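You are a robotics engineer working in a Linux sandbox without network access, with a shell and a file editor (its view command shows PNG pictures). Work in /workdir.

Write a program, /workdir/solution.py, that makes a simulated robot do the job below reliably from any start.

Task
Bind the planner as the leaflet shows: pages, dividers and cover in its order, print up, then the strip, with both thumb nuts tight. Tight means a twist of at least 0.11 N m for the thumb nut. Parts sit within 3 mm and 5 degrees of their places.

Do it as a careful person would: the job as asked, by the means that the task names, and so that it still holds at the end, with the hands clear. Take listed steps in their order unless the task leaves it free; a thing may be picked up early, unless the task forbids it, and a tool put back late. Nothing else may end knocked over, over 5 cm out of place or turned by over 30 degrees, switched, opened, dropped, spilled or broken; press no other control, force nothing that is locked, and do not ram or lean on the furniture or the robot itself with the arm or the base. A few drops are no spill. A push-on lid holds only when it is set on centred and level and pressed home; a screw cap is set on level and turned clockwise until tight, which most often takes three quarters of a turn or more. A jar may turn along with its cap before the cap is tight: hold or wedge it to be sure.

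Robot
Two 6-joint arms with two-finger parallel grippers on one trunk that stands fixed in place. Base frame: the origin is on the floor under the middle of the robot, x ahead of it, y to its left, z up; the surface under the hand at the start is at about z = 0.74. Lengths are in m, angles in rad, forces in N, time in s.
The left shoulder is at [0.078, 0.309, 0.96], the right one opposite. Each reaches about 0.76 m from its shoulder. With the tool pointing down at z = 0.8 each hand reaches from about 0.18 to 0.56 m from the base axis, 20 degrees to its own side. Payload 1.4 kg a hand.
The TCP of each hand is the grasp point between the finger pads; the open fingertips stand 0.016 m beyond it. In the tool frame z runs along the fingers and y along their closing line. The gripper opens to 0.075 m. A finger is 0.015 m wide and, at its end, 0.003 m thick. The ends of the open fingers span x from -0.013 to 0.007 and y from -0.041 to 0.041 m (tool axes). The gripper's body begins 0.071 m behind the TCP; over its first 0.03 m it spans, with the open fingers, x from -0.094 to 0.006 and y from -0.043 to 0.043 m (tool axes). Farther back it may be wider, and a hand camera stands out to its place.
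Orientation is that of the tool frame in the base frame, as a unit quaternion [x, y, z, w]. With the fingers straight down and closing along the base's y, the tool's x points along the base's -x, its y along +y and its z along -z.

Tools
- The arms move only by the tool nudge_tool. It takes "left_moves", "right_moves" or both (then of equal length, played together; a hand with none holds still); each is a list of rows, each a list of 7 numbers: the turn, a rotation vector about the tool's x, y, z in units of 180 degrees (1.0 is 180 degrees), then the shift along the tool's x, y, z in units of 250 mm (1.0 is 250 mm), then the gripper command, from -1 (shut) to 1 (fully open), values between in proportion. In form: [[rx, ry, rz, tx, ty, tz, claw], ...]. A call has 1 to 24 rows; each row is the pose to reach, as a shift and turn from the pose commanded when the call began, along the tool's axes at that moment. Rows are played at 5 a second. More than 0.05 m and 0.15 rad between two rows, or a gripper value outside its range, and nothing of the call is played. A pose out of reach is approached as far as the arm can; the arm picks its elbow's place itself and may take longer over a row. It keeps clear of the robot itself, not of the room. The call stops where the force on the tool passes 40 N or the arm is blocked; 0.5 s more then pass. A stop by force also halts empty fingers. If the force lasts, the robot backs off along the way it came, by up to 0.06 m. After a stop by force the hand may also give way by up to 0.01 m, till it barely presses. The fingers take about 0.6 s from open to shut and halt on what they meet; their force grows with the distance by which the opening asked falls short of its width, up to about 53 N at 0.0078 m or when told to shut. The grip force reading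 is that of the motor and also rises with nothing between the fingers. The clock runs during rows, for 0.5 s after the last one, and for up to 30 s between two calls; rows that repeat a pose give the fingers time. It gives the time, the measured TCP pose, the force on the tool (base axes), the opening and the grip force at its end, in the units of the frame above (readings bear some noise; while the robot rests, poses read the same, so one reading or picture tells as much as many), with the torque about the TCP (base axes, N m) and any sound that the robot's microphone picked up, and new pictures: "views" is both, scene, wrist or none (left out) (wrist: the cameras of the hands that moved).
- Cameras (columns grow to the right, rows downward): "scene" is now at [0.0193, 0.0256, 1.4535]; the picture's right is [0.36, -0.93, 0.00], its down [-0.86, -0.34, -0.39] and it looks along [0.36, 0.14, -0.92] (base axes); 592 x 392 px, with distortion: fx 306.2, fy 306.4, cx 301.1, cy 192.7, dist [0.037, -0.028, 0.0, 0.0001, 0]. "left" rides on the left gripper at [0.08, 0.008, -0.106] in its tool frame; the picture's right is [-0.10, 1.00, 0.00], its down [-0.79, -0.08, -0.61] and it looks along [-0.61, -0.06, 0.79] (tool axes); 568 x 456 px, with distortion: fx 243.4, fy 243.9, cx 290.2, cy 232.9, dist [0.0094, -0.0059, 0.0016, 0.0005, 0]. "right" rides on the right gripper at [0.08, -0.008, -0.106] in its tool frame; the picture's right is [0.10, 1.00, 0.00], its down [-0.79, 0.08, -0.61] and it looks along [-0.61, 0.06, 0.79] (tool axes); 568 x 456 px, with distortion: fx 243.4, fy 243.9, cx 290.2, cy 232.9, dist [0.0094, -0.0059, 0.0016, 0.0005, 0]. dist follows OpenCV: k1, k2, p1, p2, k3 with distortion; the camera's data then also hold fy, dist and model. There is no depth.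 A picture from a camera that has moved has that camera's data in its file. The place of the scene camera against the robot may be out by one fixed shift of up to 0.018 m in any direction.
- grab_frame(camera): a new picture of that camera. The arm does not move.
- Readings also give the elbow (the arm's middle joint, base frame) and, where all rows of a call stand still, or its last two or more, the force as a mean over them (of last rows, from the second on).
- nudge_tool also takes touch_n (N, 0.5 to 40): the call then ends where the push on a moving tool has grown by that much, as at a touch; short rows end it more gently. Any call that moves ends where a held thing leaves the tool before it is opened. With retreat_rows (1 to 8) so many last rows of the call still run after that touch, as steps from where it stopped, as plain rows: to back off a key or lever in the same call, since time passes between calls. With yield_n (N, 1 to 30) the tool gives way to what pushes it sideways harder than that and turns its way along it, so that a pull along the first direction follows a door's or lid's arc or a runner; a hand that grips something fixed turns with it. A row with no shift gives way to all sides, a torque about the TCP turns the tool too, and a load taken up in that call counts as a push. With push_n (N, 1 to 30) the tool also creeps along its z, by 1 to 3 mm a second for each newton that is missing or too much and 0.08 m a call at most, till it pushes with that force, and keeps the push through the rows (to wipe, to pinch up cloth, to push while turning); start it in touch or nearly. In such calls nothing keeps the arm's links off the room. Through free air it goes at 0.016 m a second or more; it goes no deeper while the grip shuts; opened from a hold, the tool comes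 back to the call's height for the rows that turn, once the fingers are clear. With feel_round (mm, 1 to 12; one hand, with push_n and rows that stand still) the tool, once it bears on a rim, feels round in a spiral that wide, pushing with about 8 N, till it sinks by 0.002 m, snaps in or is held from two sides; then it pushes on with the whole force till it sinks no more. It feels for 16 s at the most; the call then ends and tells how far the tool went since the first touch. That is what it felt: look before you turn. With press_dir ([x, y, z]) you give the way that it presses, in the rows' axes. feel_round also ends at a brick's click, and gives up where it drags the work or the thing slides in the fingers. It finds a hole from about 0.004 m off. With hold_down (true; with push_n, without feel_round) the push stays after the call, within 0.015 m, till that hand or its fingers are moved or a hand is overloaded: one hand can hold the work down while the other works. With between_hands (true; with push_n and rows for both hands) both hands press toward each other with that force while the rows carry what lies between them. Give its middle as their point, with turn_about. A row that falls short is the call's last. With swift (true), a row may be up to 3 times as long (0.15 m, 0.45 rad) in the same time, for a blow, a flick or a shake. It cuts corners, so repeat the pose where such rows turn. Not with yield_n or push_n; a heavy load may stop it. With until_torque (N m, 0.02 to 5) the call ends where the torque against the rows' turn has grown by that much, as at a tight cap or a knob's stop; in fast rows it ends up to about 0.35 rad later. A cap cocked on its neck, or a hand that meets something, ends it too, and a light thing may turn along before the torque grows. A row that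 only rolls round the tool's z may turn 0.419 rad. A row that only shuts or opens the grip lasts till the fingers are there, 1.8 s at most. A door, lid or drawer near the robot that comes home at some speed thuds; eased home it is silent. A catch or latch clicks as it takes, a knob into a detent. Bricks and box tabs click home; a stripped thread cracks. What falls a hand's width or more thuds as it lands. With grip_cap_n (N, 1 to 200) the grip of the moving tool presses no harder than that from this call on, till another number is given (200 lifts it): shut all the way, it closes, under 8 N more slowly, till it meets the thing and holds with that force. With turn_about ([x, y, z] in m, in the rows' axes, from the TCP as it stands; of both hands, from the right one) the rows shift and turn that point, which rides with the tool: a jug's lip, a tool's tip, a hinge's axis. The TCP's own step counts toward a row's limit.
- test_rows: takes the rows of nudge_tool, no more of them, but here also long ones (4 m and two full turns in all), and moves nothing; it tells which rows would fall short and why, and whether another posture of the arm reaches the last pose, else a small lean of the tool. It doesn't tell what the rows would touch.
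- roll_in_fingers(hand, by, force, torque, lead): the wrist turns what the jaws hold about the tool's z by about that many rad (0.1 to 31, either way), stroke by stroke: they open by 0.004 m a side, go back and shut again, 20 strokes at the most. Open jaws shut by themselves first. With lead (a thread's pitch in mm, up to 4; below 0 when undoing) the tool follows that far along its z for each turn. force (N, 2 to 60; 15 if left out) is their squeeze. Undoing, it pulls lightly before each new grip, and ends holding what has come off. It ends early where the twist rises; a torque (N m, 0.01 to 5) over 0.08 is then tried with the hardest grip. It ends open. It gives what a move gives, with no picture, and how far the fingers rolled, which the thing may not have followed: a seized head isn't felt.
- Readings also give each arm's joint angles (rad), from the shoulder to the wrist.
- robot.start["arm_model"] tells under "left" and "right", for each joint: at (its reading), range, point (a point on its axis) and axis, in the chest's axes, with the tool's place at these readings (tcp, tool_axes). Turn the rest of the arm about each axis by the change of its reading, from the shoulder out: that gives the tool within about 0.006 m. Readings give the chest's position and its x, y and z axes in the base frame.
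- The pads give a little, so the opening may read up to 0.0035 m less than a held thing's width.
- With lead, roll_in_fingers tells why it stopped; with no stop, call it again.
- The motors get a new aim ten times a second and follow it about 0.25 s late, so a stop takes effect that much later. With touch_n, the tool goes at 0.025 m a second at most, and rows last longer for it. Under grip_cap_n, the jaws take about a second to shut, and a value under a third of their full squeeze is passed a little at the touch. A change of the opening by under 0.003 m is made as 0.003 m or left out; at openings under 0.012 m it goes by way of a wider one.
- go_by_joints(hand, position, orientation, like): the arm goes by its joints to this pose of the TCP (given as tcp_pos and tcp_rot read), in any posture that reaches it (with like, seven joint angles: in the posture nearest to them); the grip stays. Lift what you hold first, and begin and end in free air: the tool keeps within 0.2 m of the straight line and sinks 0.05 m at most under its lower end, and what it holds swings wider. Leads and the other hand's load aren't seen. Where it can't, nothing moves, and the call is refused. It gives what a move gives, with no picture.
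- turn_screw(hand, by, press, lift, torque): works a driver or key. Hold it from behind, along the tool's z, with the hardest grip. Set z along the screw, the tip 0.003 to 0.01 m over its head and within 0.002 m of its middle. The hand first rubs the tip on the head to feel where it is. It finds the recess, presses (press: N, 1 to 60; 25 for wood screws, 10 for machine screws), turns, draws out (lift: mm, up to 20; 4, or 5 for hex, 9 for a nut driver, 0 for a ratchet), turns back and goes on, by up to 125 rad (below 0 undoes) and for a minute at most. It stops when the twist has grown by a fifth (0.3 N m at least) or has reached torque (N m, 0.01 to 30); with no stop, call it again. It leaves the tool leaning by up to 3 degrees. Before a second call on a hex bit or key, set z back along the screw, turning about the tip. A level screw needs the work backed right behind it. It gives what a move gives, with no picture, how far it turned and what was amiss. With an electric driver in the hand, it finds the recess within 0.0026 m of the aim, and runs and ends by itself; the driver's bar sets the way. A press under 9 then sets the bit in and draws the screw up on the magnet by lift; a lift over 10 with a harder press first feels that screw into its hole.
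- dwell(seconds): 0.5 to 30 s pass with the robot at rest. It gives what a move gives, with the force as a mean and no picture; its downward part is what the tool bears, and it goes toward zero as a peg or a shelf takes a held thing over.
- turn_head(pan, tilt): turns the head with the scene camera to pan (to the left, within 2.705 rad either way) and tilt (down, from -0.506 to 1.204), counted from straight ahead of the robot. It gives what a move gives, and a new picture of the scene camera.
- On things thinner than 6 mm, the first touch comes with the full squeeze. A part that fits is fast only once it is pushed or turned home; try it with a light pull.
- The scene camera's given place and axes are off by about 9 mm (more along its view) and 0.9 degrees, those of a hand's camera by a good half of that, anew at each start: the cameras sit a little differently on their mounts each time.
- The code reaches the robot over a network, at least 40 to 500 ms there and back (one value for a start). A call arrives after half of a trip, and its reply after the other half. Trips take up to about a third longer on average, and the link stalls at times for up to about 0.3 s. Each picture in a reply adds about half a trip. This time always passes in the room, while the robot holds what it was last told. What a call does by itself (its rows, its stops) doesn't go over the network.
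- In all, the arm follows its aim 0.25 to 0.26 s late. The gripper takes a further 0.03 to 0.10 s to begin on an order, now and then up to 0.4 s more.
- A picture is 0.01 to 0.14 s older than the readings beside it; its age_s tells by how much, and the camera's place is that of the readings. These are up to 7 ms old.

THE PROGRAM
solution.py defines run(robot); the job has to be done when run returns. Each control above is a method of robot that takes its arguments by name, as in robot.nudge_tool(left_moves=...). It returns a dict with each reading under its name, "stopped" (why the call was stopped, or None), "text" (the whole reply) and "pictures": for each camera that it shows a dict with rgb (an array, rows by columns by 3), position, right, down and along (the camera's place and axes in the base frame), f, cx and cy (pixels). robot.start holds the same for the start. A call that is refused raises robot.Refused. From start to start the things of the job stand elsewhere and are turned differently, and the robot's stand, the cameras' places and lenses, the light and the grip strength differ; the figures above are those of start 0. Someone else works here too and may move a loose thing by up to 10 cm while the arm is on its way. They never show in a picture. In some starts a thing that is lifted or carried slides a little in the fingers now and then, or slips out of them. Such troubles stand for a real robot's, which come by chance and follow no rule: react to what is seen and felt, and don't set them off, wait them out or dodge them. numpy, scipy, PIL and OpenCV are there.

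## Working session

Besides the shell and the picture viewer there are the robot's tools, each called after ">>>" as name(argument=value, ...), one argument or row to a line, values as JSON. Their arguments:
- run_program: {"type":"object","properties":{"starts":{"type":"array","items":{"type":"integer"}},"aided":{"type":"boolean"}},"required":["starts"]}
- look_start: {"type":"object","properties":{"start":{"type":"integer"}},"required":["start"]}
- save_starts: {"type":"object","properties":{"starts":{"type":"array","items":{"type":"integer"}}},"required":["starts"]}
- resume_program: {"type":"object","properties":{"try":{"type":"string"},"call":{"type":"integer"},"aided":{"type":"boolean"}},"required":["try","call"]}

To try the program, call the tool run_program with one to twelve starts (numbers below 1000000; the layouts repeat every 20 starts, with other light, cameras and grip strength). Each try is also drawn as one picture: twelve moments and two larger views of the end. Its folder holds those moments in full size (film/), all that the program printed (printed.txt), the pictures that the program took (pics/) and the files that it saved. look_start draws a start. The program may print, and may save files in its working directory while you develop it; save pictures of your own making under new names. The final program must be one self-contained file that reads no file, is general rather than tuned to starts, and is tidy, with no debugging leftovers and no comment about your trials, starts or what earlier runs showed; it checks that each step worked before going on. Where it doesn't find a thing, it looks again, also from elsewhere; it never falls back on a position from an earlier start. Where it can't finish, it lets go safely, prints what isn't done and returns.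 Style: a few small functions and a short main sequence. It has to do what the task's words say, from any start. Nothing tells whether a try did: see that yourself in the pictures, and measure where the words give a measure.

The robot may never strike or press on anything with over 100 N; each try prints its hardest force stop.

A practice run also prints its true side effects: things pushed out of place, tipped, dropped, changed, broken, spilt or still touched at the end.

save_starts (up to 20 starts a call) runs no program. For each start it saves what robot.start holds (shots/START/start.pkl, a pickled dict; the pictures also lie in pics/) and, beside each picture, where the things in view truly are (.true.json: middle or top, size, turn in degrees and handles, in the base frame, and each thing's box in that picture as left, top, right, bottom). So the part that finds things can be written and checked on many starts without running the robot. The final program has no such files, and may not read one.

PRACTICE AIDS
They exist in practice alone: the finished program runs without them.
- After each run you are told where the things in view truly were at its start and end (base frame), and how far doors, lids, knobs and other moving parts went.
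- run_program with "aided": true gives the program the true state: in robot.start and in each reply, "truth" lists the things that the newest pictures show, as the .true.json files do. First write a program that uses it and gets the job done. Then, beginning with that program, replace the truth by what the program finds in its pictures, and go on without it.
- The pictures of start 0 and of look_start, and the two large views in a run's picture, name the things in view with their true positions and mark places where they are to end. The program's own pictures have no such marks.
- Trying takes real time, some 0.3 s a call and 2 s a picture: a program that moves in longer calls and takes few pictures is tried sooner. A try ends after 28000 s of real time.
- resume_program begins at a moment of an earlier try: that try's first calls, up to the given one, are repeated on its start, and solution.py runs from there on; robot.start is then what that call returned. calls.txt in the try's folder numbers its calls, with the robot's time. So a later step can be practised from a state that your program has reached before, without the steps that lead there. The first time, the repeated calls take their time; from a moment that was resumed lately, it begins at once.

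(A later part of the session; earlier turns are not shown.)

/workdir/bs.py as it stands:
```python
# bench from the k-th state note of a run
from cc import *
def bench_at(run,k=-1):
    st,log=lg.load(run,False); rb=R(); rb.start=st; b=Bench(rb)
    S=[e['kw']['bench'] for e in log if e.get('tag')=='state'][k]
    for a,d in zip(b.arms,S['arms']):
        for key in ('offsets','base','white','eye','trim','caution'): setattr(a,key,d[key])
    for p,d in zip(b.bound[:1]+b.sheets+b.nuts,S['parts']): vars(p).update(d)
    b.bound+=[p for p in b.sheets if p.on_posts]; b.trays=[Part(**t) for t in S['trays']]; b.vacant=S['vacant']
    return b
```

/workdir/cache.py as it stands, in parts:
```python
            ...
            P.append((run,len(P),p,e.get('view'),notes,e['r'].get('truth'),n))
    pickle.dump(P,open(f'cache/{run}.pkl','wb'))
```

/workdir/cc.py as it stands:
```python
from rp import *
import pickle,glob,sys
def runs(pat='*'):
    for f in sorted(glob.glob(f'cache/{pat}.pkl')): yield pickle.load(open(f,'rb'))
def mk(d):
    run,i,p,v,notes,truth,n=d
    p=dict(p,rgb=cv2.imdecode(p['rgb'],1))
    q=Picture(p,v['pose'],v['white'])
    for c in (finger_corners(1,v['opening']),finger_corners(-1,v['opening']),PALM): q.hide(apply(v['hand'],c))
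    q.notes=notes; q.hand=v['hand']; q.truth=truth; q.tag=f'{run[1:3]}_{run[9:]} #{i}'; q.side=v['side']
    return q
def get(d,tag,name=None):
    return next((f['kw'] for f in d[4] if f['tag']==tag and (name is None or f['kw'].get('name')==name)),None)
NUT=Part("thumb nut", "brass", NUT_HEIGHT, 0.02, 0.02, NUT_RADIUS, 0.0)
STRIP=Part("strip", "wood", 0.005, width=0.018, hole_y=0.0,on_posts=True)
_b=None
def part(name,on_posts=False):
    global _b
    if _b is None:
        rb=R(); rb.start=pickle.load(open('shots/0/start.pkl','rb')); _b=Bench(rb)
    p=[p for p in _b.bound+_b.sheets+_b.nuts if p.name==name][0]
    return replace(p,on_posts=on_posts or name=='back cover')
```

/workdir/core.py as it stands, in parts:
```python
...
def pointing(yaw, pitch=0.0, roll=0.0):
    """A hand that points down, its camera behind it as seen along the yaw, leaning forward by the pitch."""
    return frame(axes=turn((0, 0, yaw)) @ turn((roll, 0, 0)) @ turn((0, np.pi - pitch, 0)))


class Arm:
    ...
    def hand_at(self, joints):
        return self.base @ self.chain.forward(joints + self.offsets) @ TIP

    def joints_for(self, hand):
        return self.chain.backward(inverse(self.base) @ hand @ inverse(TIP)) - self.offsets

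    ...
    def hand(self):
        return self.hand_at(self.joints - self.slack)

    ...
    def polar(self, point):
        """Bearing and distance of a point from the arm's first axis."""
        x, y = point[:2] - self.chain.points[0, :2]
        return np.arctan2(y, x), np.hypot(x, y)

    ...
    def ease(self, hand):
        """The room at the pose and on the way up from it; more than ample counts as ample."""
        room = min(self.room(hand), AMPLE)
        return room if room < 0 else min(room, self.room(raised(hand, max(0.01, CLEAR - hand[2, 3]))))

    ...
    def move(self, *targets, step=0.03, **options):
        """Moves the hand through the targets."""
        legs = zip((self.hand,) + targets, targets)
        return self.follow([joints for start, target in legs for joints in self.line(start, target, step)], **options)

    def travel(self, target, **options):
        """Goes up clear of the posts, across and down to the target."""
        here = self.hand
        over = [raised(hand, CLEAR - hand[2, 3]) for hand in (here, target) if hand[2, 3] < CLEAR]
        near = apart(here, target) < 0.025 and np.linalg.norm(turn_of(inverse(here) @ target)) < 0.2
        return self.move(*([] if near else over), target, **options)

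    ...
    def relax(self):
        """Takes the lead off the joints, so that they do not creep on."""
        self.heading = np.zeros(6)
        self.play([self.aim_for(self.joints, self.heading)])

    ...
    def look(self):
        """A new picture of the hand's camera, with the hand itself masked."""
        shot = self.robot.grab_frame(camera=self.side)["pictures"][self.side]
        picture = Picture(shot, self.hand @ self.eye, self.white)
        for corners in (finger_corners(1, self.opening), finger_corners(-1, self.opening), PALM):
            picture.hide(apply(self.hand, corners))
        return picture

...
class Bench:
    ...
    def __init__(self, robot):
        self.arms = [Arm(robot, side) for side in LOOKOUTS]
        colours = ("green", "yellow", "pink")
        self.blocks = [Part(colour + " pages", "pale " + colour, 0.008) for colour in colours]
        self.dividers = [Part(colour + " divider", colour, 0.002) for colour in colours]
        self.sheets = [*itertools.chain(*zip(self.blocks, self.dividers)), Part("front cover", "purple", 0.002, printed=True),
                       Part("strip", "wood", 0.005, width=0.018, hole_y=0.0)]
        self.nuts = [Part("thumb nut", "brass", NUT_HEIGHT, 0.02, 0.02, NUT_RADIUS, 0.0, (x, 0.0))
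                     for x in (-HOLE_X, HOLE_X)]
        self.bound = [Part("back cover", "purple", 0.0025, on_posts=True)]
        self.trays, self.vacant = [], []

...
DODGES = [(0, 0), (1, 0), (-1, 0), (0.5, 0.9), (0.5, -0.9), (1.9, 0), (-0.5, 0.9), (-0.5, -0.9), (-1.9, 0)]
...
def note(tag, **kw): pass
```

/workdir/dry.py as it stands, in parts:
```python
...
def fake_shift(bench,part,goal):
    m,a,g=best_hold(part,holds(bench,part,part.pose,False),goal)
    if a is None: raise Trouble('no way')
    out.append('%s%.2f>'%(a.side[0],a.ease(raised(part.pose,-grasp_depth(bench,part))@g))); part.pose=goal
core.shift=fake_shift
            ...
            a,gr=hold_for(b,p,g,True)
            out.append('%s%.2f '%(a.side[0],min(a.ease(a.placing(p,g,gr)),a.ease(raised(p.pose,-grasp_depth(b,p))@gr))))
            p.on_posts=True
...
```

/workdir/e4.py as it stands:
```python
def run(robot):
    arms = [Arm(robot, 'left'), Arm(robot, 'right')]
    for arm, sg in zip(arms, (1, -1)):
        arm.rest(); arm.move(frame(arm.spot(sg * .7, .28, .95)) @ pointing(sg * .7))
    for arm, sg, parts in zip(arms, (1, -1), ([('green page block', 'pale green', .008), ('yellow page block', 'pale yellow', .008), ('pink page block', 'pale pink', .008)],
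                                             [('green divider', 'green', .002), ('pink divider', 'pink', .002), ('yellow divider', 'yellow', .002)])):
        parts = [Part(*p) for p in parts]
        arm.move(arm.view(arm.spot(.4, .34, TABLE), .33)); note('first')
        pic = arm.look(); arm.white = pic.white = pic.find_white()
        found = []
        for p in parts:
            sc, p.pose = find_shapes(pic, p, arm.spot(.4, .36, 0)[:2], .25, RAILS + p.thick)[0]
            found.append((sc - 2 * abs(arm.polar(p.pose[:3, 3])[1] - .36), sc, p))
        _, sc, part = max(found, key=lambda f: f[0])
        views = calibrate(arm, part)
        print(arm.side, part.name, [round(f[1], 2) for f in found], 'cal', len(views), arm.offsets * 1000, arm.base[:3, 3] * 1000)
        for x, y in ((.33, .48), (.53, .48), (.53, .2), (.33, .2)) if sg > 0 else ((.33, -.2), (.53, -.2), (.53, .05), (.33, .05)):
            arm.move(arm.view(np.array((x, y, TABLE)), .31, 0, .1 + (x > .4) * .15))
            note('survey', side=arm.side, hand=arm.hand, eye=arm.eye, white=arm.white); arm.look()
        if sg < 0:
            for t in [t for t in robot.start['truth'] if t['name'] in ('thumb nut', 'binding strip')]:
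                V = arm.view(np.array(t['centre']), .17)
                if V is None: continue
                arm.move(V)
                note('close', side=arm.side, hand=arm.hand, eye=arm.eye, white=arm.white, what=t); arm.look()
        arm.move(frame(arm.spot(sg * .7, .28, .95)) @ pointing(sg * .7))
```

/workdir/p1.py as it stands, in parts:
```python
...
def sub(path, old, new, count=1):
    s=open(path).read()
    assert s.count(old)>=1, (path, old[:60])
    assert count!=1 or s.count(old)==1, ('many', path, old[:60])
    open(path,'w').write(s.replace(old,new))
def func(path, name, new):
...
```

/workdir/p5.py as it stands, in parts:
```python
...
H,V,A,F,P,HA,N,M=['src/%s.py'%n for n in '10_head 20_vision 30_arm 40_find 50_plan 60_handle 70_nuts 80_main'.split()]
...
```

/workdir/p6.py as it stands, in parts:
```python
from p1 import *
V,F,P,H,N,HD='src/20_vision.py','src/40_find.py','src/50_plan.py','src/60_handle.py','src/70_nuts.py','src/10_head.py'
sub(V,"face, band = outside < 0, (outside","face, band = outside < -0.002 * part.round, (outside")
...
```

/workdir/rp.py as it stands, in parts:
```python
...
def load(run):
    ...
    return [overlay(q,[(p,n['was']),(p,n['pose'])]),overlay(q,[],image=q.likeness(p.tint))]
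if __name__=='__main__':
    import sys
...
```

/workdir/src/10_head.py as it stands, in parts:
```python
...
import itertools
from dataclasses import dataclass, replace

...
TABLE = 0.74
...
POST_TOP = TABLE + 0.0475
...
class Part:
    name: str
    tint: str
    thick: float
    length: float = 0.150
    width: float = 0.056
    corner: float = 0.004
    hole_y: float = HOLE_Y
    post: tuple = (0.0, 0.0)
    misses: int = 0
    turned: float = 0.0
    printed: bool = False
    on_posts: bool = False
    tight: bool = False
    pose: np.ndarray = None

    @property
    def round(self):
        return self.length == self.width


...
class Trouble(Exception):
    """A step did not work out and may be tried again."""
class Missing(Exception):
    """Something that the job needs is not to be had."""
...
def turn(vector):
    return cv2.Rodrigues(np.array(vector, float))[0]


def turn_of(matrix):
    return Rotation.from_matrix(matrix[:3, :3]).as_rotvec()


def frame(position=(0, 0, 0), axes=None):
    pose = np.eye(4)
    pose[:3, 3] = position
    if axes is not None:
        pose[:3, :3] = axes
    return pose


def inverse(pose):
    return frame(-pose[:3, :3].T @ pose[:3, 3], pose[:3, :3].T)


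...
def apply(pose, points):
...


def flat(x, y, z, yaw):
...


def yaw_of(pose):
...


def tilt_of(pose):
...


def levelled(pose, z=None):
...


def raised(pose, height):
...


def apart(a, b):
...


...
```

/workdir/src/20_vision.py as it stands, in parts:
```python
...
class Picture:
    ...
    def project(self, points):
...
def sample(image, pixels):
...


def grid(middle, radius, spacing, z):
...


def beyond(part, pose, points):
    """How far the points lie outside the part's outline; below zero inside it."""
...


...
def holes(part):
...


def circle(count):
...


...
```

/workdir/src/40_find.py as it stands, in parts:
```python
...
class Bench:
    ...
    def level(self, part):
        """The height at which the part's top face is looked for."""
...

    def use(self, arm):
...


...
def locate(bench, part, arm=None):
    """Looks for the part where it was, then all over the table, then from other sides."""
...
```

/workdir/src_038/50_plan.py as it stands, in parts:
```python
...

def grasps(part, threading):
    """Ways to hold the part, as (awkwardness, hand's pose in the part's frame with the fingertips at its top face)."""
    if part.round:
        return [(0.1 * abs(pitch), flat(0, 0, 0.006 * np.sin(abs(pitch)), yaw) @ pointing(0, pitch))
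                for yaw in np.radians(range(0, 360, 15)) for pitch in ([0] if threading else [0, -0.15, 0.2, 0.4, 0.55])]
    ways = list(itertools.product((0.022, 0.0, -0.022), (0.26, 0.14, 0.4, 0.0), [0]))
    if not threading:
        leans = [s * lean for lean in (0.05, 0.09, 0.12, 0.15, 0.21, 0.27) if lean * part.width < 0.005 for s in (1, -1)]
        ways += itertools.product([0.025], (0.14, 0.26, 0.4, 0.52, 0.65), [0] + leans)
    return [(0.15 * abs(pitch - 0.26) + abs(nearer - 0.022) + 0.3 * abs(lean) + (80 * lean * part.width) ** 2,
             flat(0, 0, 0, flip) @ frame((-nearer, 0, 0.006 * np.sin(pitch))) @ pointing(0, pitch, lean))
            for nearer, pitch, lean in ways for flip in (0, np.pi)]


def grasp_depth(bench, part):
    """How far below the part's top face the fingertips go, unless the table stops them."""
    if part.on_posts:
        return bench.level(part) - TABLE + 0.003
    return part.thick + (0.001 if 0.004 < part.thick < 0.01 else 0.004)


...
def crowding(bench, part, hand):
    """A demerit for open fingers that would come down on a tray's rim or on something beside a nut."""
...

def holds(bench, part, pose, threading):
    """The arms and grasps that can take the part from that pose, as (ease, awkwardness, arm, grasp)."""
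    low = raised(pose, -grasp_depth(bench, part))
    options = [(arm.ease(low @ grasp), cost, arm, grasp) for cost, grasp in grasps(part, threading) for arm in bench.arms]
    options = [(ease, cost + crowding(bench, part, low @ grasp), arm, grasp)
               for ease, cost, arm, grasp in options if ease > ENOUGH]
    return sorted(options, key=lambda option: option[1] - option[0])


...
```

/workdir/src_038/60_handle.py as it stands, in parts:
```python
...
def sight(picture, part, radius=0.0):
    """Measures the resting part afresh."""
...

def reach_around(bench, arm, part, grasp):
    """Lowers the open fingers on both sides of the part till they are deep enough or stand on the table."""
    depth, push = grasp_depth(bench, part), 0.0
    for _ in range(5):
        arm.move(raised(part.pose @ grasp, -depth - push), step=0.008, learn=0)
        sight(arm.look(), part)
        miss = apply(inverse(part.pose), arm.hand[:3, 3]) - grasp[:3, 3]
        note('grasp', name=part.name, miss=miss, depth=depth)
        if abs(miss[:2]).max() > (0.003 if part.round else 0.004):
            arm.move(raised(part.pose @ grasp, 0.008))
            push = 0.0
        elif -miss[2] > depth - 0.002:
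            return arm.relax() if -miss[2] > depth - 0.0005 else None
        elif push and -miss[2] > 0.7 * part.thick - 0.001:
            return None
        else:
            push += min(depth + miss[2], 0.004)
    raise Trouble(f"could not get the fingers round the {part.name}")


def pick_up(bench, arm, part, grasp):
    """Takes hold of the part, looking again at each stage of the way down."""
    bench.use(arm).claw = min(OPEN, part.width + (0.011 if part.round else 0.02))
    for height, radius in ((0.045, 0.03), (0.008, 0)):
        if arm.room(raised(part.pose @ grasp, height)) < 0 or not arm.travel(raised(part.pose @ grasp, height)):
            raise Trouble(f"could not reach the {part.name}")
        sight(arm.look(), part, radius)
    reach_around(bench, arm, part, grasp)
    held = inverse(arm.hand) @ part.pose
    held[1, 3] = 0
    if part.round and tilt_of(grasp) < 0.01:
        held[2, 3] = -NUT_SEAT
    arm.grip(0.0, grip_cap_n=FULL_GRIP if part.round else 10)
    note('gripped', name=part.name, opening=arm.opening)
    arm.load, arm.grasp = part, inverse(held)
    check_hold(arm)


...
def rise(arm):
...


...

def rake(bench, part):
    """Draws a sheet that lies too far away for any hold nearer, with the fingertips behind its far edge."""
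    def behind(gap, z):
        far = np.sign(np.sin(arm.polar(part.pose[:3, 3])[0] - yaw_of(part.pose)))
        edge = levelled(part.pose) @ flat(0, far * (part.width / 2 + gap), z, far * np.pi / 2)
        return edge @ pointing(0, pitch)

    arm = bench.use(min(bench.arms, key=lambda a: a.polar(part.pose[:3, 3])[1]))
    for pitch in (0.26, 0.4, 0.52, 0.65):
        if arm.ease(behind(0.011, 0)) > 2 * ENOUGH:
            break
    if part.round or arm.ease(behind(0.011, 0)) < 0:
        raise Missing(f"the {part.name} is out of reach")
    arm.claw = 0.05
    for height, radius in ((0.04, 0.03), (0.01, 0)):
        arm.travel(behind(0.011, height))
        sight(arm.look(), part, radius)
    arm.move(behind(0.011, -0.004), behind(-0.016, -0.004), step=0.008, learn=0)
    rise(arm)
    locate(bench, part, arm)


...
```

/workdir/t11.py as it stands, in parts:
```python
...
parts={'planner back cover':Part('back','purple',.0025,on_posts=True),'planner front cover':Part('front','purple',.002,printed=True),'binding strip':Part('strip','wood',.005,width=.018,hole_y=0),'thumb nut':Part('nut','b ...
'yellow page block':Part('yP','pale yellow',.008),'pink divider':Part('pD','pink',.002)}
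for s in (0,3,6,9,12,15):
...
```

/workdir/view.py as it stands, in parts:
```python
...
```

```bash
cd /workdir; grep -n "def overlay" -A16 rp.py; grep -n "def mont" -A8 rp.py; cat > t60.py <<'EOF'
from cc import *
rows=pickle.load(open('o59.pkl','rb'))
def planner_pic(D,i):
    # last sight of a part on posts before picture i
    nm=get(D[i],'load')['name']
    for k in range(i,0,-1):
        s=get(D[k],'sight')
        if s and s['name']!=nm: return k,s
if __name__=='__main__':
    ims=[]
    for a in sys.argv[1:]:
        run,i=a.split(':'); D=pickle.load(open(f'cache/{run}.pkl','rb')); k,s=planner_pic(D,int(i)); q=mk(D[k]); top=part(s['name'],True); pose=s['pose']
        order=['back cover','green pages','green divider','yellow pages','yellow divider','pink pages','pink divider','front cover']
        lev=TABLE+sum(part(n).thick for n in order[:order.index(s['name'])+1])
        for h in holes(top):
            ax=apply(pose,[h,h+(0,0,POST_TOP-lev)]); u=q.project(ax); c=u.mean(0).round().astype(int); Z=4; W=55
            im=np.zeros((2*W,2*W,3),np.uint8); P=np.pad(q.rgb.astype(np.uint8),((W,W),(W,W),(0,0))); im=P[c[1]:c[1]+2*W,c[0]:c[0]+2*W]
            im=cv2.resize(im,None,fx=Z,fy=Z,interpolation=cv2.INTER_CUBIC)
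            for p in u: cv2.circle(im,tuple(((p-c+W+.5)*Z).astype(int)),2,(255,0,0),-1)
            cv2.putText(im,q.tag,(4,14),0,.5,(255,0,0),1); ims.append(im)
    rowsI=[np.hstack(ims[i:i+4]) for i in range(0,len(ims),4)]
    cv2.imwrite('v/b.png',np.vstack(rowsI)[...,::-1])
EOF
rm -f v/b.png; python3 t60.py 038_start25:120 038_start21:58 038_start20:80 038_start28:169
```

```text
41:def overlay(q,items,s=1,image=None,box=None):
42-    im=np.uint8(np.clip(q.rgb[...,::-1] if image is None else np.dstack([image*255]*3),0,255))
43-    im=cv2.resize(im,None,fx=s,fy=s,interpolation=cv2.INTER_CUBIC)
44-    for (part,pose),col in zip(items,[(0,0,255),(255,255,0),(0,255,0),(255,0,255)]):
45-        pts=np.vstack([rim(part)[0]]+([] if part.round else [hole_rims(part)[0]]))
46-        for u in q.project(apply(pose,pts)): cv2.circle(im,tuple(np.int32(((u+.5)*s-.5)*16)),int(8*s**.5),col,-1,cv2.LINE_AA,4)
47-    if box: im=im[int(box[1]*s):int(box[3]*s),int(box[0]*s):int(box[2]*s)].copy()
48-    cv2.putText(im,q.tag,(5,16),0,.5,(0,0,255),1)
49-    return im
50-def replay_sight(run,i,k=0):
51-    q=pic(run,i); n=[f for f in q.notes if f['tag']=='sight'][k]['kw']; p=part_named(run,n['name'])
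52-    return [overlay(q,[(p,n['was']),(p,n['pose'])]),overlay(q,[],image=q.likeness(p.tint))]
53-if __name__=='__main__':
54-    import sys
55-    ims=[]
56-    for a in sys.argv[1:]:
57-        run,idx=a.split(':')
```

View /workdir/v/b.png

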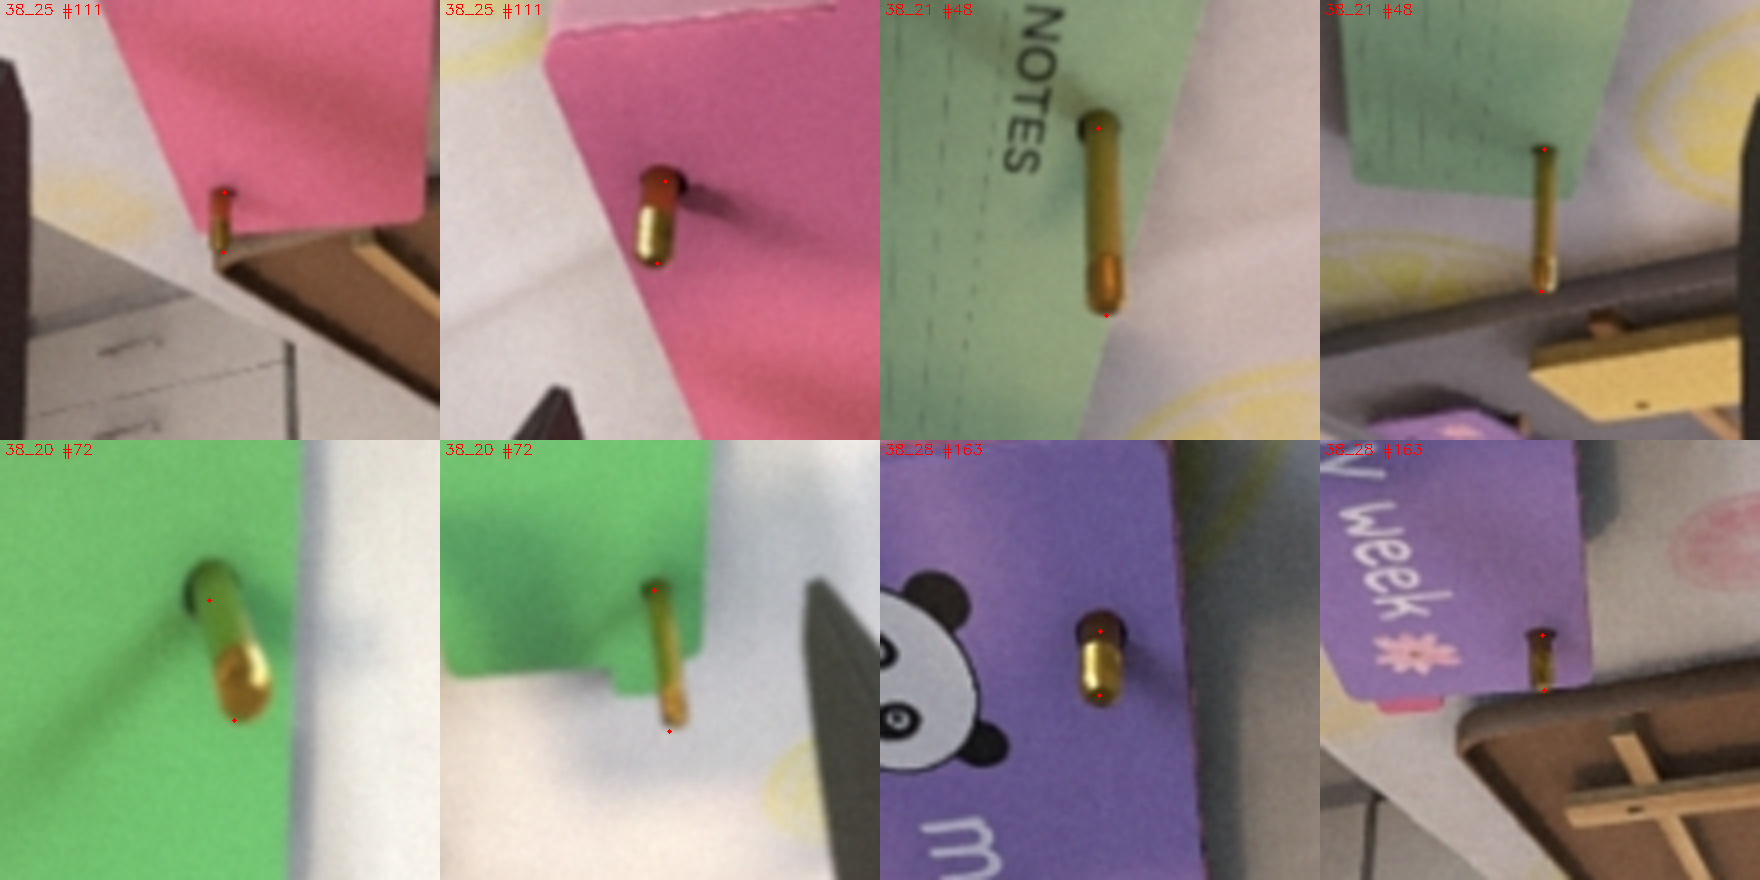

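```bash
cd /workdir; cat > t61.py <<'EOF'
# collects the planner pictures (last of measure_planner) into posts.pkl
from cc import *
order=['back cover','green pages','green divider','yellow pages','yellow divider','pink pages','pink divider','front cover','strip']
out=[]
for D in runs('03[78]*'):
    for k in range(1,len(D)-1):
        s,s0=get(D[k],'sight'),get(D[k-1],'sight'); s1=get(D[k+1],'sight')
        if not(s and s0 and s1 and s['name']==s0['name'] and s['name'] in order and D[k][3]['opening']>.07): continue
        if s1['name']!=(order+['thumb nut'])[order.index(s['name'])+1]: continue
        out.append((D[k],s['name'],s['pose'],TABLE+sum(part(n).thick for n in order[:order.index(s['name'])+1])))
pickle.dump(out,open('posts.pkl','wb')); print(len(out))
EOF
python3 t61.py; cat > t62.py <<'EOF'
from cc import *
P=pickle.load(open('posts.pkl','rb'))
Rs=np.arange(1.6,3.01,.1)*1e-3; tot={0:[],1:[]}; ims={0:[],1:[]}
for d,name,pose,lev in P:
    if name=='strip': continue
    q=mk(d); top=part(name,True); pose=flat(*pose[:3,3],yaw_of(pose))
    tips=apply(pose,holes(top)+(0,0,POST_TOP-lev)); tips=tips[np.argsort(np.linalg.norm(tips-q.pose[:3,3],axis=1))]
    for j,tip in enumerate(tips):
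        ray=tip-q.pose[:3,3]; ray/=np.linalg.norm(ray); side=np.cross((0,0,1),ray); side/=np.linalg.norm(side); up=np.cross(ray,side)
        u=np.arange(-60,61)*1e-4; dd=np.linspace(.003,.011,9)
        pts=tip+u[None,:,None]*side-dd[:,None,None]*(0,0,1)
        im=np.log(sample(q.rgb,q.project(pts))+20); g=np.sqrt(np.linalg.norm(im[:,6:]-im[:,:-6],axis=2)).mean(0); ug=u[3:-3]
        offs=np.arange(-16,17)*1e-4
        S=np.array([[np.interp(o-r,ug,g)*np.interp(o+r,ug,g) for o in offs] for r in Rs])
        tot[j].append(S.max(1)/S.max()); o=offs[S[7].argmax()]
        el=np.degrees(np.arcsin(-ray[2]))
        v=np.arange(-80,60)*1e-4
        im=np.log(sample(q.rgb,q.project(tip+(u[None,:,None]+o)*side+v[:,None,None]*up*np.sign(up[2])))+20)
        G=np.hypot(*[np.linalg.norm(x,axis=2) for x in np.gradient(im,axis=(0,1))]); ims[j].append((el,G/G.mean()))
for j in (0,1): print(np.mean(tot[j],0).round(2), np.percentile([e for e,_ in ims[j]],[0,10,50,90,100]).round())
print(Rs*1e3)
A=[np.mean([g for e,g in ims[j] if a<=e<b],0) for j,a,b in ((1,0,33),(1,33,90),(0,0,55),(0,55,90))]
A=np.hstack([cv2.resize(np.uint8(np.clip(a*70,0,255)),None,fx=3,fy=3)[::-1] for a in A]); A[59*3+1,::4]=255; cv2.imwrite('v/b.png',A)
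EOF
rm -f v/b.png; python3 t62.py
```

```text
227
[0.78 0.79 0.8  0.81 0.83 0.84 0.86 0.87 0.84 0.79 0.71 0.61 0.52 0.44 0.38] [41. 45. 53. 72. 86.]
[0.92 0.92 0.91 0.91 0.9  0.89 0.87 0.85 0.81 0.77 0.72 0.67 0.61 0.55 0.48] [22. 25. 29. 38. 49.]
[1.6 1.7 1.8 1.9 2.  2.1 2.2 2.3 2.4 2.5 2.6 2.7 2.8 2.9 3. ]
```

View /workdir/v/b.png

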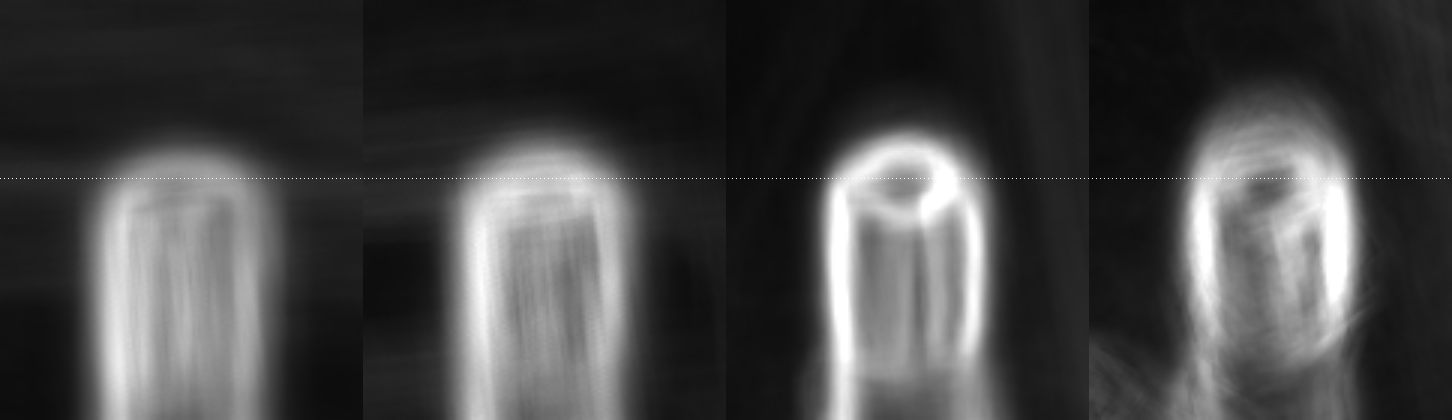

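```bash
cd /workdir; cat > t63.py <<'EOF'
# attempts with dodge removed -> att.pkl : (run, picture no, name, prev, m) ; hole positions in the top sheet's frame
from cc import *
P=pickle.load(open('posts.pkl','rb')); out=[]
for D in runs('03[78]*'):
    run=D[0][0]; mine=[(p[0][1],j) for j,p in enumerate(P) if p[0][0]==run]; prev=None; cnt={}
    for k,d in enumerate(D):
        ms,ld=get(d,'misses'),get(d,'load')
        if not ms or ld['name']=='thumb nut': prev=None; continue
        j=[j for i,j in mine if i<k][-1]; pose=P[j][2]; m=ms['misses']*1e3; n=cnt.get(ld['name'],0)*(run[:3]=='038')
        dodge=turn((0,0,yaw_of(d[3]['hand']@pointing(0))-yaw_of(pose)))@(*DODGES[n%9],0)*1.6
        m=m+dodge
        if prev is not None and 0<prev[:,2].max()<6 and m[:,2].max()<.4 and prev[:,2].max()-m[:,2].max()>.3:
            out.append((run,k,j,ld['name'],prev,m,get(d,'planner')['moved'],n))
            if m[:,2].max()>=-3: cnt[ld['name']]=cnt.get(ld['name'],0)+1
        prev=m
pickle.dump(out,open('att.pkl','wb')); print(len(out))
EOF
python3 t63.py; cat > t64.py <<'EOF'
from cc import *
P=pickle.load(open('posts.pkl','rb')); A=pickle.load(open('att.pkl','rb'))
def find_tip3(picture, tip, R=.0023, r=.0013, d=.0005, w=0.0, prior=.003, depth=.009):
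    ray=tip-picture.pose[:3,3]; side=np.cross((0,0,1),ray); up=np.cross(ray,side); side/=np.linalg.norm(side); up/=np.linalg.norm(up)
    ways=circle(16)[:9,:2]@(side,up)
    shape=np.vstack([r*circle(48),R*circle(48)-(0,0,.0022)])
    points=shape[(shape@ways.T).argmax(0)]
    ds=np.linspace(.001,depth,5)
    points=np.vstack([points]+[points[[0,-1]]-(0,0,z) for z in ds]); ways=np.vstack([ways]+[ways[[0,-1]]]*len(ds))
    shifts=grid((0,0),.0025,.0001,0).reshape(-1,3)
    px=[picture.project(tip+shifts[:,None]+points+s*ways) for s in (-d,d)]
    inner,outer=(np.log(sample(picture.rgb,p)+20) for p in px)
    diff=outer-inner
    sc=np.sqrt(np.linalg.norm(diff,axis=-1))+w*np.clip(diff[...,2]-diff[...,0],-.3,.3)
    sc=sc.mean(1)*np.exp(-(np.linalg.norm(shifts,axis=1)/prior)**4)
    return shifts[sc.argmax()],sc.max()
Q=[mk(p[0]) for p in P]
for q in Q: q.rgb=q.rgb.astype(np.uint8)
def offsets(**kw):
    O=[];N=[]
    for (d,name,pose,lev),q in zip(P,Q):
        keep=q.rgb; q.rgb=keep.astype(np.float32)
        top=part(name,True); pose=flat(*pose[:3,3],yaw_of(pose)); tips=apply(pose,holes(top)+(0,0,POST_TOP-lev))
        O.append([pose[:3,:3].T@find_tip3(q,t,**kw)[0]*1e3 for t in tips]); N.append(np.argmin(np.linalg.norm(tips-q.pose[:3,3],axis=1))); q.rgb=keep
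    return np.array(O)[...,:2],np.array(N)
def report(O,N,tag):
    ok=np.array([a[5][:,2].max()<-3 for a in A]); M=np.array([a[5][:,:2] for a in A]); J=np.array([a[2] for a in A]); n=N[J]; i=np.arange(len(A))
    out=tag
    for lab,sel in (('near',n),('far',1-n)):
        m,o=M[i,sel],O[J,sel]
        out+=' | %s o%s c%s'%(lab,o.std(0).round(2),np.round([np.corrcoef(m[ok,k],o[ok,k])[0,1] for k in (0,1)],2))
    out+=' xx %.2f'%np.corrcoef(O[:,0,0],O[:,1,0])[0,1]
    for wx,wy in ((0,0),(0,1),(.5,1),(1,1)):
        E=M-np.stack([wx*O[J,n,0][:,None]*np.ones(2),wy*O[J][...,1]],-1); e=np.linalg.norm(E,axis=2).max(1)
        out+=' auc%.2f'%(e[~ok][:,None]>e[ok]).mean()
    print(out,flush=True)
if __name__=='__main__':
    for kw in ({},dict(w=1),dict(w=2),dict(R=.0024,w=1),dict(d=.0008,w=1),dict(d=.0003,w=1),dict(prior=.0022,w=1)):
        report(*offsets(**kw),str(kw))
EOF
python3 t64.py
```

```text
234
{} | near o[0.76 0.5 ] c[0.29 0.36] | far o[0.48 0.56] c[0.04 0.21] xx 0.25 auc0.69 auc0.71 auc0.72 auc0.78
{'w': 1} | near o[0.76 0.46] c[0.29 0.36] | far o[0.48 0.51] c[0.07 0.21] xx 0.15 auc0.69 auc0.70 auc0.71 auc0.77
{'w': 2} | near o[0.76 0.46] c[0.29 0.31] | far o[0.51 0.49] c[0.05 0.22] xx 0.10 auc0.69 auc0.69 auc0.70 auc0.77
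{'R': 0.0024, 'w': 1} | near o[0.76 0.47] c[0.29 0.34] | far o[0.49 0.53] c[0.08 0.22] xx 0.17 auc0.69 auc0.71 auc0.73 auc0.79
{'d': 0.0008, 'w': 1} | near o[0.69 0.47] c[0.29 0.28] | far o[0.42 0.54] c[0.06 0.21] xx 0.08 auc0.69 auc0.69 auc0.70 auc0.74
{'d': 0.0003, 'w': 1} | near o[0.8  0.47] c[0.3  0.37] | far o[0.5  0.53] c[0.07 0.15] xx 0.12 auc0.69 auc0.69 auc0.71 auc0.78
{'prior': 0.0022, 'w': 1} | near o[0.61 0.41] c[0.28 0.32] | far o[0.34 0.46] c[0.08 0.25] xx 0.15 auc0.69 auc0.70 auc0.71 auc0.75
```

```bash
cd /workdir; cat > t65.py <<'EOF'
from t64 import *
O,N=offsets(R=.0024,d=.0004); pickle.dump((O,N),open('o65.pkl','wb'))
EOF
python3 t65.py; cat > t66.py <<'EOF'
import pickle,numpy as np,cv2
np.set_printoptions(precision=2,suppress=True,linewidth=170)
A=pickle.load(open('att.pkl','rb')); O,N=pickle.load(open('o65.pkl','rb'))
ok=np.array([a[5][:,2].max()<-3 for a in A]); flat_=np.array([a[5][:,2].max()>-.6 for a in A]); J=np.array([a[2] for a in A]); n=N[J]; i=np.arange(len(A))
s=np.where(n==0,1,-1)[:,None,None]
def order(X): return np.stack([X[i,n],X[i,1-n]],1)*s
M=order(np.array([a[5][:,:2] for a in A])); PV=order(np.array([a[4][:,:2] for a in A])); OO=order(O[J])
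kind=np.array([a[3].split()[-1] for a in A])
for k in np.unique(kind):
    for lab,sel in (('ok',ok),('x',~ok)):
        t=sel&(kind==k); print(k,lab,t.sum(),'m',M[t].mean(0).ravel(),M[t].std(0).ravel(),'o',OO[t].mean(0).ravel(),OO[t].std(0).ravel(),'pv',PV[t].mean(0).ravel())
im=np.full((500,1500,3),255,np.uint8)
E0=M.mean(1); E1=E0-np.c_[OO[:,0,0],OO[:,:,1].mean(1)]; E2=(PV.mean(1)+E0)/2-np.c_[OO[:,0,0],OO[:,:,1].mean(1)]
for c,E in enumerate((E0,E1,E2)):
    for r in (1,2): cv2.circle(im,(250+500*c,250),70*r,(200,200,200))
    for e,o,f in zip(E,ok,flat_): cv2.circle(im,(int(250+500*c+70*e[0]),int(250-70*e[1])),3,(0,160,0) if o else (255,0,0) if f else (0,0,255),-1)
cv2.imwrite('v/b.png',im)
EOF
rm -f v/b.png; python3 t66.py
```

```text
cover ok 19 m [-0.24  0.03 -0.25  0.02] [1.13 0.44 1.13 0.53] o [-0.58  0.18 -0.25 -0.06] [0.52 0.49 0.57 0.52] pv [ 0.01 -0.08  0.01 -0.09]
cover x 7 m [ 0.47 -0.07  0.47  0.1 ] [1.34 0.93 1.34 1.03] o [-1.   -0.21 -0.5  -0.43] [0.02 0.1  0.44 0.39] pv [0.64 0.01 0.64 0.14]
divider ok 67 m [ 0.08 -0.02  0.08 -0.03] [0.76 0.63 0.76 0.58] o [-0.05  0.04 -0.35  0.26] [0.67 0.49 0.47 0.56] pv [ 0.15 -0.    0.15 -0.02]
divider x 32 m [0.04 0.15 0.03 0.08] [1.1  0.83 1.1  0.81] o [ 0.71 -0.01 -0.38 -0.07] [1.1  0.37 0.39 0.58] pv [-0.06  0.07 -0.07  0.07]
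pages ok 68 m [0.04 0.13 0.04 0.15] [0.66 0.47 0.66 0.45] o [-0.16  0.39 -0.38  0.48] [0.45 0.43 0.52 0.5 ] pv [-0.02 -0.04 -0.02  0.01]
pages x 6 m [ 0.15 -0.34  0.15 -0.28] [0.61 0.73 0.61 0.81] o [-0.52  1.03 -0.75  0.82] [0.54 0.37 0.22 0.32] pv [ 0.26 -0.29  0.26 -0.18]
strip ok 21 m [ 0.21 -0.29  0.2  -0.16] [0.81 0.57 0.81 0.46] o [-0.61 -0.01 -0.57  0.09] [0.57 0.44 0.42 0.41] pv [0.14 0.02 0.13 0.02]
strip x 14 m [ 0.07 -0.47  0.03 -0.18] [1.86 1.09 1.85 1.23] o [-0.7   0.26 -0.38 -0.15] [0.2  0.54 0.29 0.32] pv [ 0.05 -0.32  0.05 -0.21]
```

View /workdir/v/b.png

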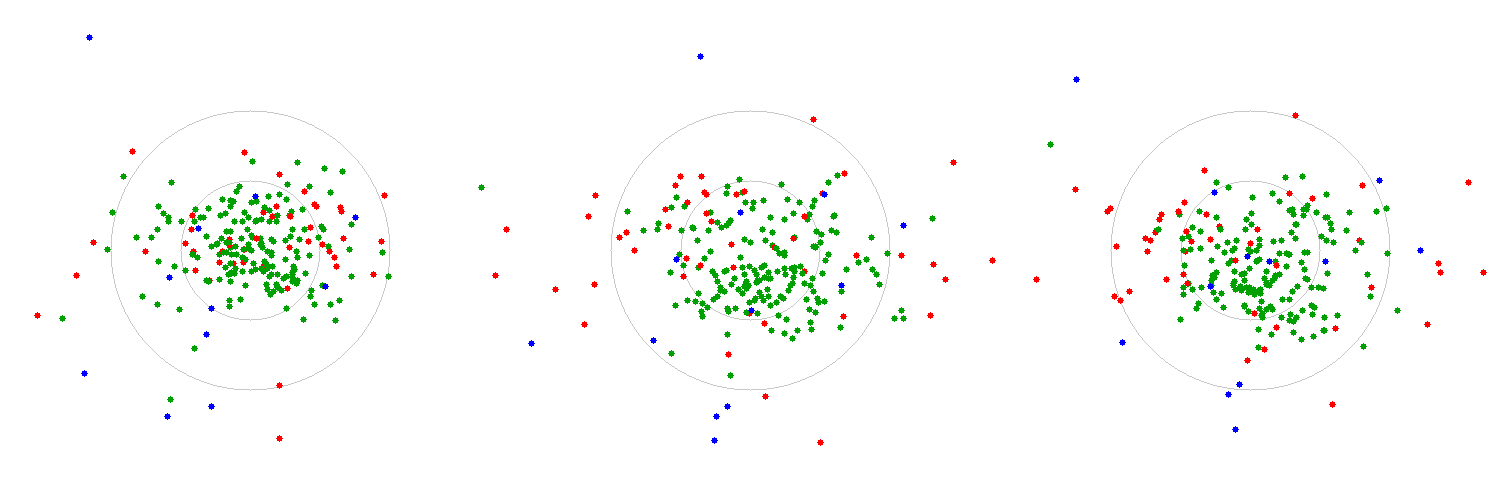

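```bash
cd /workdir; cat > p7.py <<'EOF'
from p1 import *
V,F,P,H,N,HD='src/20_vision.py','src/40_find.py','src/50_plan.py','src/60_handle.py','src/70_nuts.py','src/10_head.py'
sub(HD,"from dataclasses import dataclass, replace","from dataclasses import dataclass, field, replace")
sub(HD,"    pose: np.ndarray = None\n","    pose: np.ndarray = None\n    tried: list = field(default_factory=list)\n")
func(P,'grasps','''
def grasps(part, threading):
    """Ways to hold the part, as (awkwardness, hand's pose in the part's frame with the fingertips at its top face)."""
    if part.round:
        ways = [(0, 0)] if threading else itertools.product((0, -0.15, 0.2, 0.4, 0.55), (0, 0.0025, -0.0025))
        return [(0.1 * abs(pitch) + 6 * abs(aside), flat(0, 0, 0.006 * np.sin(abs(pitch)), yaw) @ frame((0, aside, 0))
                 @ pointing(0, pitch)) for pitch, aside in ways for yaw in np.radians(range(0, 360, 15))]
    ways = list(itertools.product((0.022, 0.0, -0.022), (0.26, 0.14, 0.4, 0.0), [0]))
    if not threading:
        leans = [s * lean for lean in (0.05, 0.09, 0.12, 0.15, 0.21, 0.27) if lean * part.width < 0.005 for s in (1, -1)]
        ways += itertools.product([0.025], (0.14, 0.26, 0.4, 0.52, 0.65), [0] + leans)
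    return [(0.15 * abs(pitch - 0.26) + abs(nearer - 0.022) + 0.3 * abs(lean) + (80 * lean * part.width) ** 2,
             flat(0, 0, 0, flip) @ frame((-nearer, 0, 0.006 * np.sin(pitch))) @ pointing(0, pitch, lean))
            for nearer, pitch, lean in ways for flip in (0, np.pi)]
''')
func(P,'grasp_depth','''
def grasp_depth(bench, part, threading):
    """How far below the part's top face the fingertips go, unless the table stops them."""
    if part.on_posts:
        return bench.level(part) - TABLE + 0.003
    if part.round and not threading:
        return 0.0105
    return part.thick + (0.001 if 0.004 < part.thick < 0.01 else 0.004)
''')
sub(P,'''def holds(bench''','''def drawbacks(bench, part, arm, hand):
    """Demerits of a hand's pose at the part: crowded fingers, the camera near the posts, and having been tried before."""
    camera, planner = (hand @ arm.eye)[:3, 3], bench.planner()
    gap = max(beyond(planner, planner.pose, camera), camera[2] - POST_TOP)
    repeats = sum(apart(hand, other) < 0.008 and np.linalg.norm(turn_of(inverse(hand) @ other)) < 0.1 for other in part.tried)
    return crowding(bench, part, hand) + 10 * max(0, 0.035 - gap) * (not part.on_posts) + 0.05 * repeats


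def holds(bench''')
sub(P,"low = raised(pose, -grasp_depth(bench, part))","low = raised(pose, -grasp_depth(bench, part, threading))")
sub(P,"cost + crowding(bench, part, low @ grasp)","cost + drawbacks(bench, part, arm, low @ grasp)")
func(H,'reach_around','''
def reach_around(bench, arm, part, grasp, threading):
    """Lowers the open fingers on both sides of the part till they are deep enough or stand on something."""
    depth, push = grasp_depth(bench, part, threading), 0.0
    for leeway in np.linspace(0.003, 0.0035 if threading else 0.0055, 6) + 0.001 * (not part.round):
        arm.move(raised(part.pose @ grasp, -depth - push), step=0.008, learn=0)
        sight(arm.look(), part)
        miss = apply(inverse(part.pose), arm.hand[:3, 3]) - grasp[:3, 3]
        note('grasp', name=part.name, miss=miss, depth=depth)
        if abs(miss[:2]).max() > leeway:
            arm.move(raised(part.pose @ grasp, 0.008))
            push = 0.0
        elif -miss[2] > depth - 0.002:
            return arm.relax() if -miss[2] > depth - 0.0005 else None
        elif push and -miss[2] > min(0.7 * part.thick - 0.001, 0.45 * depth):
            return None
        else:
            push += min(depth + miss[2], 0.004)
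    raise Trouble(f"could not get the fingers round the {part.name}")
''')
sub(H,"def pick_up(bench, arm, part, grasp):","def pick_up(bench, arm, part, grasp, threading):")
sub(H,'''    for height, radius in ((0.045, 0.03), (0.008, 0)):
''','''    part.tried.append(part.pose @ grasp)
    for height, radius in ((0.045, 0.03), (0.008, 0)):
''')
sub(H,"    reach_around(bench, arm, part, grasp)\n","    reach_around(bench, arm, part, grasp, threading)\n")
sub(H,"if part.round and tilt_of(grasp) < 0.01:","if part.round and threading:")
sub(H,"FULL_GRIP if part.round else 10","FULL_GRIP if part.round and threading else 10")
sub(H,"    pick_up(bench, arm, part, grasp)\n    set_down","    pick_up(bench, arm, part, grasp, False)\n    set_down")
sub(H,"    pick_up(bench, arm, part, grasp)\n    return arm","    pick_up(bench, arm, part, grasp, True)\n    return arm")
func(H,'rake','''
def rake(bench, part):
    """Draws a sheet that lies too far away for any hold nearer, with the fingertips behind its far edge."""
    def behind(way, gap, z):
        far = np.sign(np.sin(arm.polar(part.pose[:3, 3])[0] - yaw_of(part.pose)))
        return levelled(part.pose) @ flat(way[0], far * (part.width / 2 + gap), z, far * np.pi / 2) @ pointing(0, way[1])

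    arm = bench.use(min(bench.arms, key=lambda a: a.polar(part.pose[:3, 3])[1]))
    way = max(itertools.product((0, 0.015, -0.015, 0.03, -0.03), (0.26, 0.4, 0.52, 0.65, 0.72)),
              key=lambda way: min(arm.ease(behind(way, 0.011, 0)), 0.12) - 0.5 * abs(way[0]) - 0.1 * way[1])
    note('rake', way=way, ease=arm.ease(behind(way, 0.011, 0)))
    if part.round or arm.ease(behind(way, 0.011, 0)) < 0:
        raise Missing(f"the {part.name} is out of reach")
    arm.claw = 0.05 + 0.6 * abs(way[0])
    for height, radius in ((0.04, 0.03), (0.01, 0)):
        arm.travel(behind(way, 0.011, height))
        sight(arm.look(), part, radius)
    arm.move(behind(way, 0.011, -0.004), behind(way, -0.016, -0.004), step=0.008, learn=0)
    rise(arm)
    locate(bench, part, arm)
''')
sub('dry.py',"grasp_depth(bench,part)","grasp_depth(bench,part,False)")
sub('dry.py',"grasp_depth(b,p)","grasp_depth(b,p,True)")
EOF
python3 p7.py; python3 build.py; (python3 dry.py 0 1 2 3 4 5 6 7 8 9 > o1.txt 2>&1 &); time python3 dry.py 10 11 12 13 14 15 16 17 18 19 > o2.txt 2>&1; sleep 5; cat o1.txt o2.txt | sed 's/np.float64//g'
```

```text
 0 l.25>r.25>W(.28 .15 -45) l.25 r.24 l.24 l.25 l.25 r.25 l.25 r.24 l.25>l.25 [29, 11] r.25>l.25 [35, 11] 
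 1 l.25>l.25>W(.38 .12 15) l.25 r.25 l.25 l.25 l.25 r.25 l.09 r.06 l.25>l.25 [35, 11] l.25>l.25 [35, 11] 
 2 l.25>W(.34 .07 30) l.23 r.25 l.25 l.25 l.25 r.25 l.25 r.25 r.25>l.25 [35, 11] r.25>l.25 [35, 11] 
 3 r.25>W(.42 .07 0) l.25 r.25 l.25 r.25 l.25 r.25 RAKE[(-.08), (-.08), (.21), .25]FAIL the front cover is out of reach
 4 l.25>l.25>W(.43 .27 0) l.25 l.25 l.25 l.25 l.25 l.25 l.06>l.07 l.23>l.25 r.25>l.25 [35, 11] l.25>l.25 [35, 11] 
 5 l.25>W(.36 .10 0) l.25 r.25 l.25 l.25 l.25 r.25 l.24 r.18 r.25>l.25 [35, 11] l.25>l.25 [35, 11] 
 6 l.25>l.25>W(.37 .16 15) l.25 r.25 l.25 l.25 l.25 l.25 l.11 r.25>l.25 l.19>l.25 [35, 11] l.25>l.25 [35, 11] 
 7 l.25>l.25>W(.38 .24 0) l.25 l.25 l.25 l.25 l.25 l.25 l.25>l.25 l.24>l.25 l.25>l.25 [35, 11] l.25>l.25 [35, 11] 
 8 l.25>W(.32 .21 -105) l.25 l.23 l.25 l.25 l.25 l.25 l.25 r.25 r.25>l.25 [35, 11] l.25>l.25 [35, 11] 
 9 l.25>W(.33 .08 -45) l.25 r.25 l.25 l.25 l.25 r.25 l.25 r.25 r.25>l.25 [35, 11] r.25>r.07 [35, 11] 
10 W(.39 .31 80) l.25 l.25 l.25 l.25 l.25 l.25 l.25 l.25 l.25>l.25 [35, 11] l.25>l.25 [35, 11] 
11 l.25>W(.30 .09 -45) l.25 r.25 l.25 l.25 l.25 r.25 l.25 r.25 r.25>l.25 [34, 11] r.25>l.25 [35, 11] 
12 l.25>W(.29 .30 90) l.25 l.19 l.25 l.25 l.25 l.25 l.25 l.25 l.25>l.25 [35, 11] l.25>l.25 [35, 11] 
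13 l.25>W(.32 .31 90) l.25 l.25 l.25 l.25 l.25 l.25 l.24 l.25 l.25>l.25 [35, 11] l.25>l.25 [35, 11] 
14 l.25>W(.36 .18 -120) l.25 l.10 l.25 l.25 l.25 l.25 l.15>l.25 r.25 l.25>l.25 [35, 11] l.25>l.25 [35, 11] 
15 l.25>W(.32 .13 60) l.25 r.25 l.25 l.25 l.25 r.25 l.25 r.23 l.25>l.25 [32, 11] r.25>l.25 [35, 11] 
16 l.25>W(.36 .20 75) l.25 r.20 l.25 l.25 l.25 l.25 l.25 r.25>l.25 l.19>l.25 [35, 11] r.23>l.25 [35, 11] 
17 l.25>W(.30 .19 -120) l.25 l.14 l.25 l.25 l.25 l.25 l.25 r.23 l.25>l.25 [35, 11] l.25>l.25 [35, 11] 
18 l.25>r.25>W(.32 .10 15) l.25 r.25 l.25 l.25 l.25 r.25 l.25 r.24 l.25>l.25 [30, 11] r.25>l.25 [35, 11] 
19 r.21>W(.30 .12 -45) l.25 r.25 l.25 l.25 l.25 r.25 l.25 r.25 l.25>l.25 [34, 11] r.25>l.25 [35, 11] 
real	2m41.612s
user	2m40.632s
sys	0m0.132s
```

```bash
cd /workdir; cat > t67.py <<'EOF'
from bs import *
b=bench_at('038_start24'); a=b.arms[0]; print(a.chain.wrist,a.chain.links)
h=frame((.4,.15,.79))@pointing(-.3,.26); j=a.joints_for(h)
for k in range(6): print(k,(a.hand_at(j+np.eye(6)[k]*.01)-h)[:3,3]*1e3)
EOF
python3 t67.py; cat st.py; cat e14.py | head -40
```

```text
[-0.044 -0.    -0.166] [0.02  0.264 0.252 0.074]
0 [-1.421 -3.514  0.001]
1 [-1.616  0.654 -3.589]
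2 [-3.748  1.506 -2.285]
3 [-2.404  0.969 -0.219]
4 [0.676 1.702 0.014]
5 [-0.126 -0.413  0.001]
# python3 st.py RUN CALL -> e_state.py with STATE (last note('state') at or before CALL)
import sys,lg,pickle,base64
st,log=lg.load(sys.argv[1],False); n=0; S=None
for e in log:
    if e['call']!='note': n+=1
    elif e['tag']=='state':
        print('state at',n,sum(p['on_posts'] for p in e['kw']['bench']['parts']))
        if len(sys.argv)>2 and n<=int(sys.argv[2]): S=e['kw']['bench']
if S: open('e_state.py','w').write('import base64\nSTATE=_pickle.loads(base64.b64decode(%r))\n'%base64.b64encode(pickle.dumps(S)))
def run(robot):
    bench = Bench(robot)
    arm = bench.use(bench.arms[0])
    arm.travel(frame((0.33, 0.25, 0.92)) @ pointing(0))
    arm.rest()
    for pitch in (0.0, 0.3):
      for z in (0.745, 0.785):
        for x in (0.2, 0.22, 0.24, 0.26, 0.28, 0.30, 0.33):
            for y in np.arange(-0.1, 0.56, 0.05):
                bearing = arm.polar(np.array((x, y)))[0]
                hands = [frame((x, y, z)) @ pointing(bearing + roll, pitch) for roll in np.linspace(-1.65, 1.65, 12)]
                rows = []
                for hand in hands:
                    for p in (frame((0.04, 0, 0.09)) @ hand, hand):
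                        s = numbers_of(inverse(arm.aim) @ p @ inverse(TIP))
                        rows.append([*map(float, s[3:] / np.pi), *map(float, s[:3] / 0.25), 0.3])
                try:
                    r = robot.test_rows(left_moves=rows)
                    note('test', hands=hands, text=r['text'])
                except robot.Refused as e:
                    print(e); return
    print(r['text'][:600])
```

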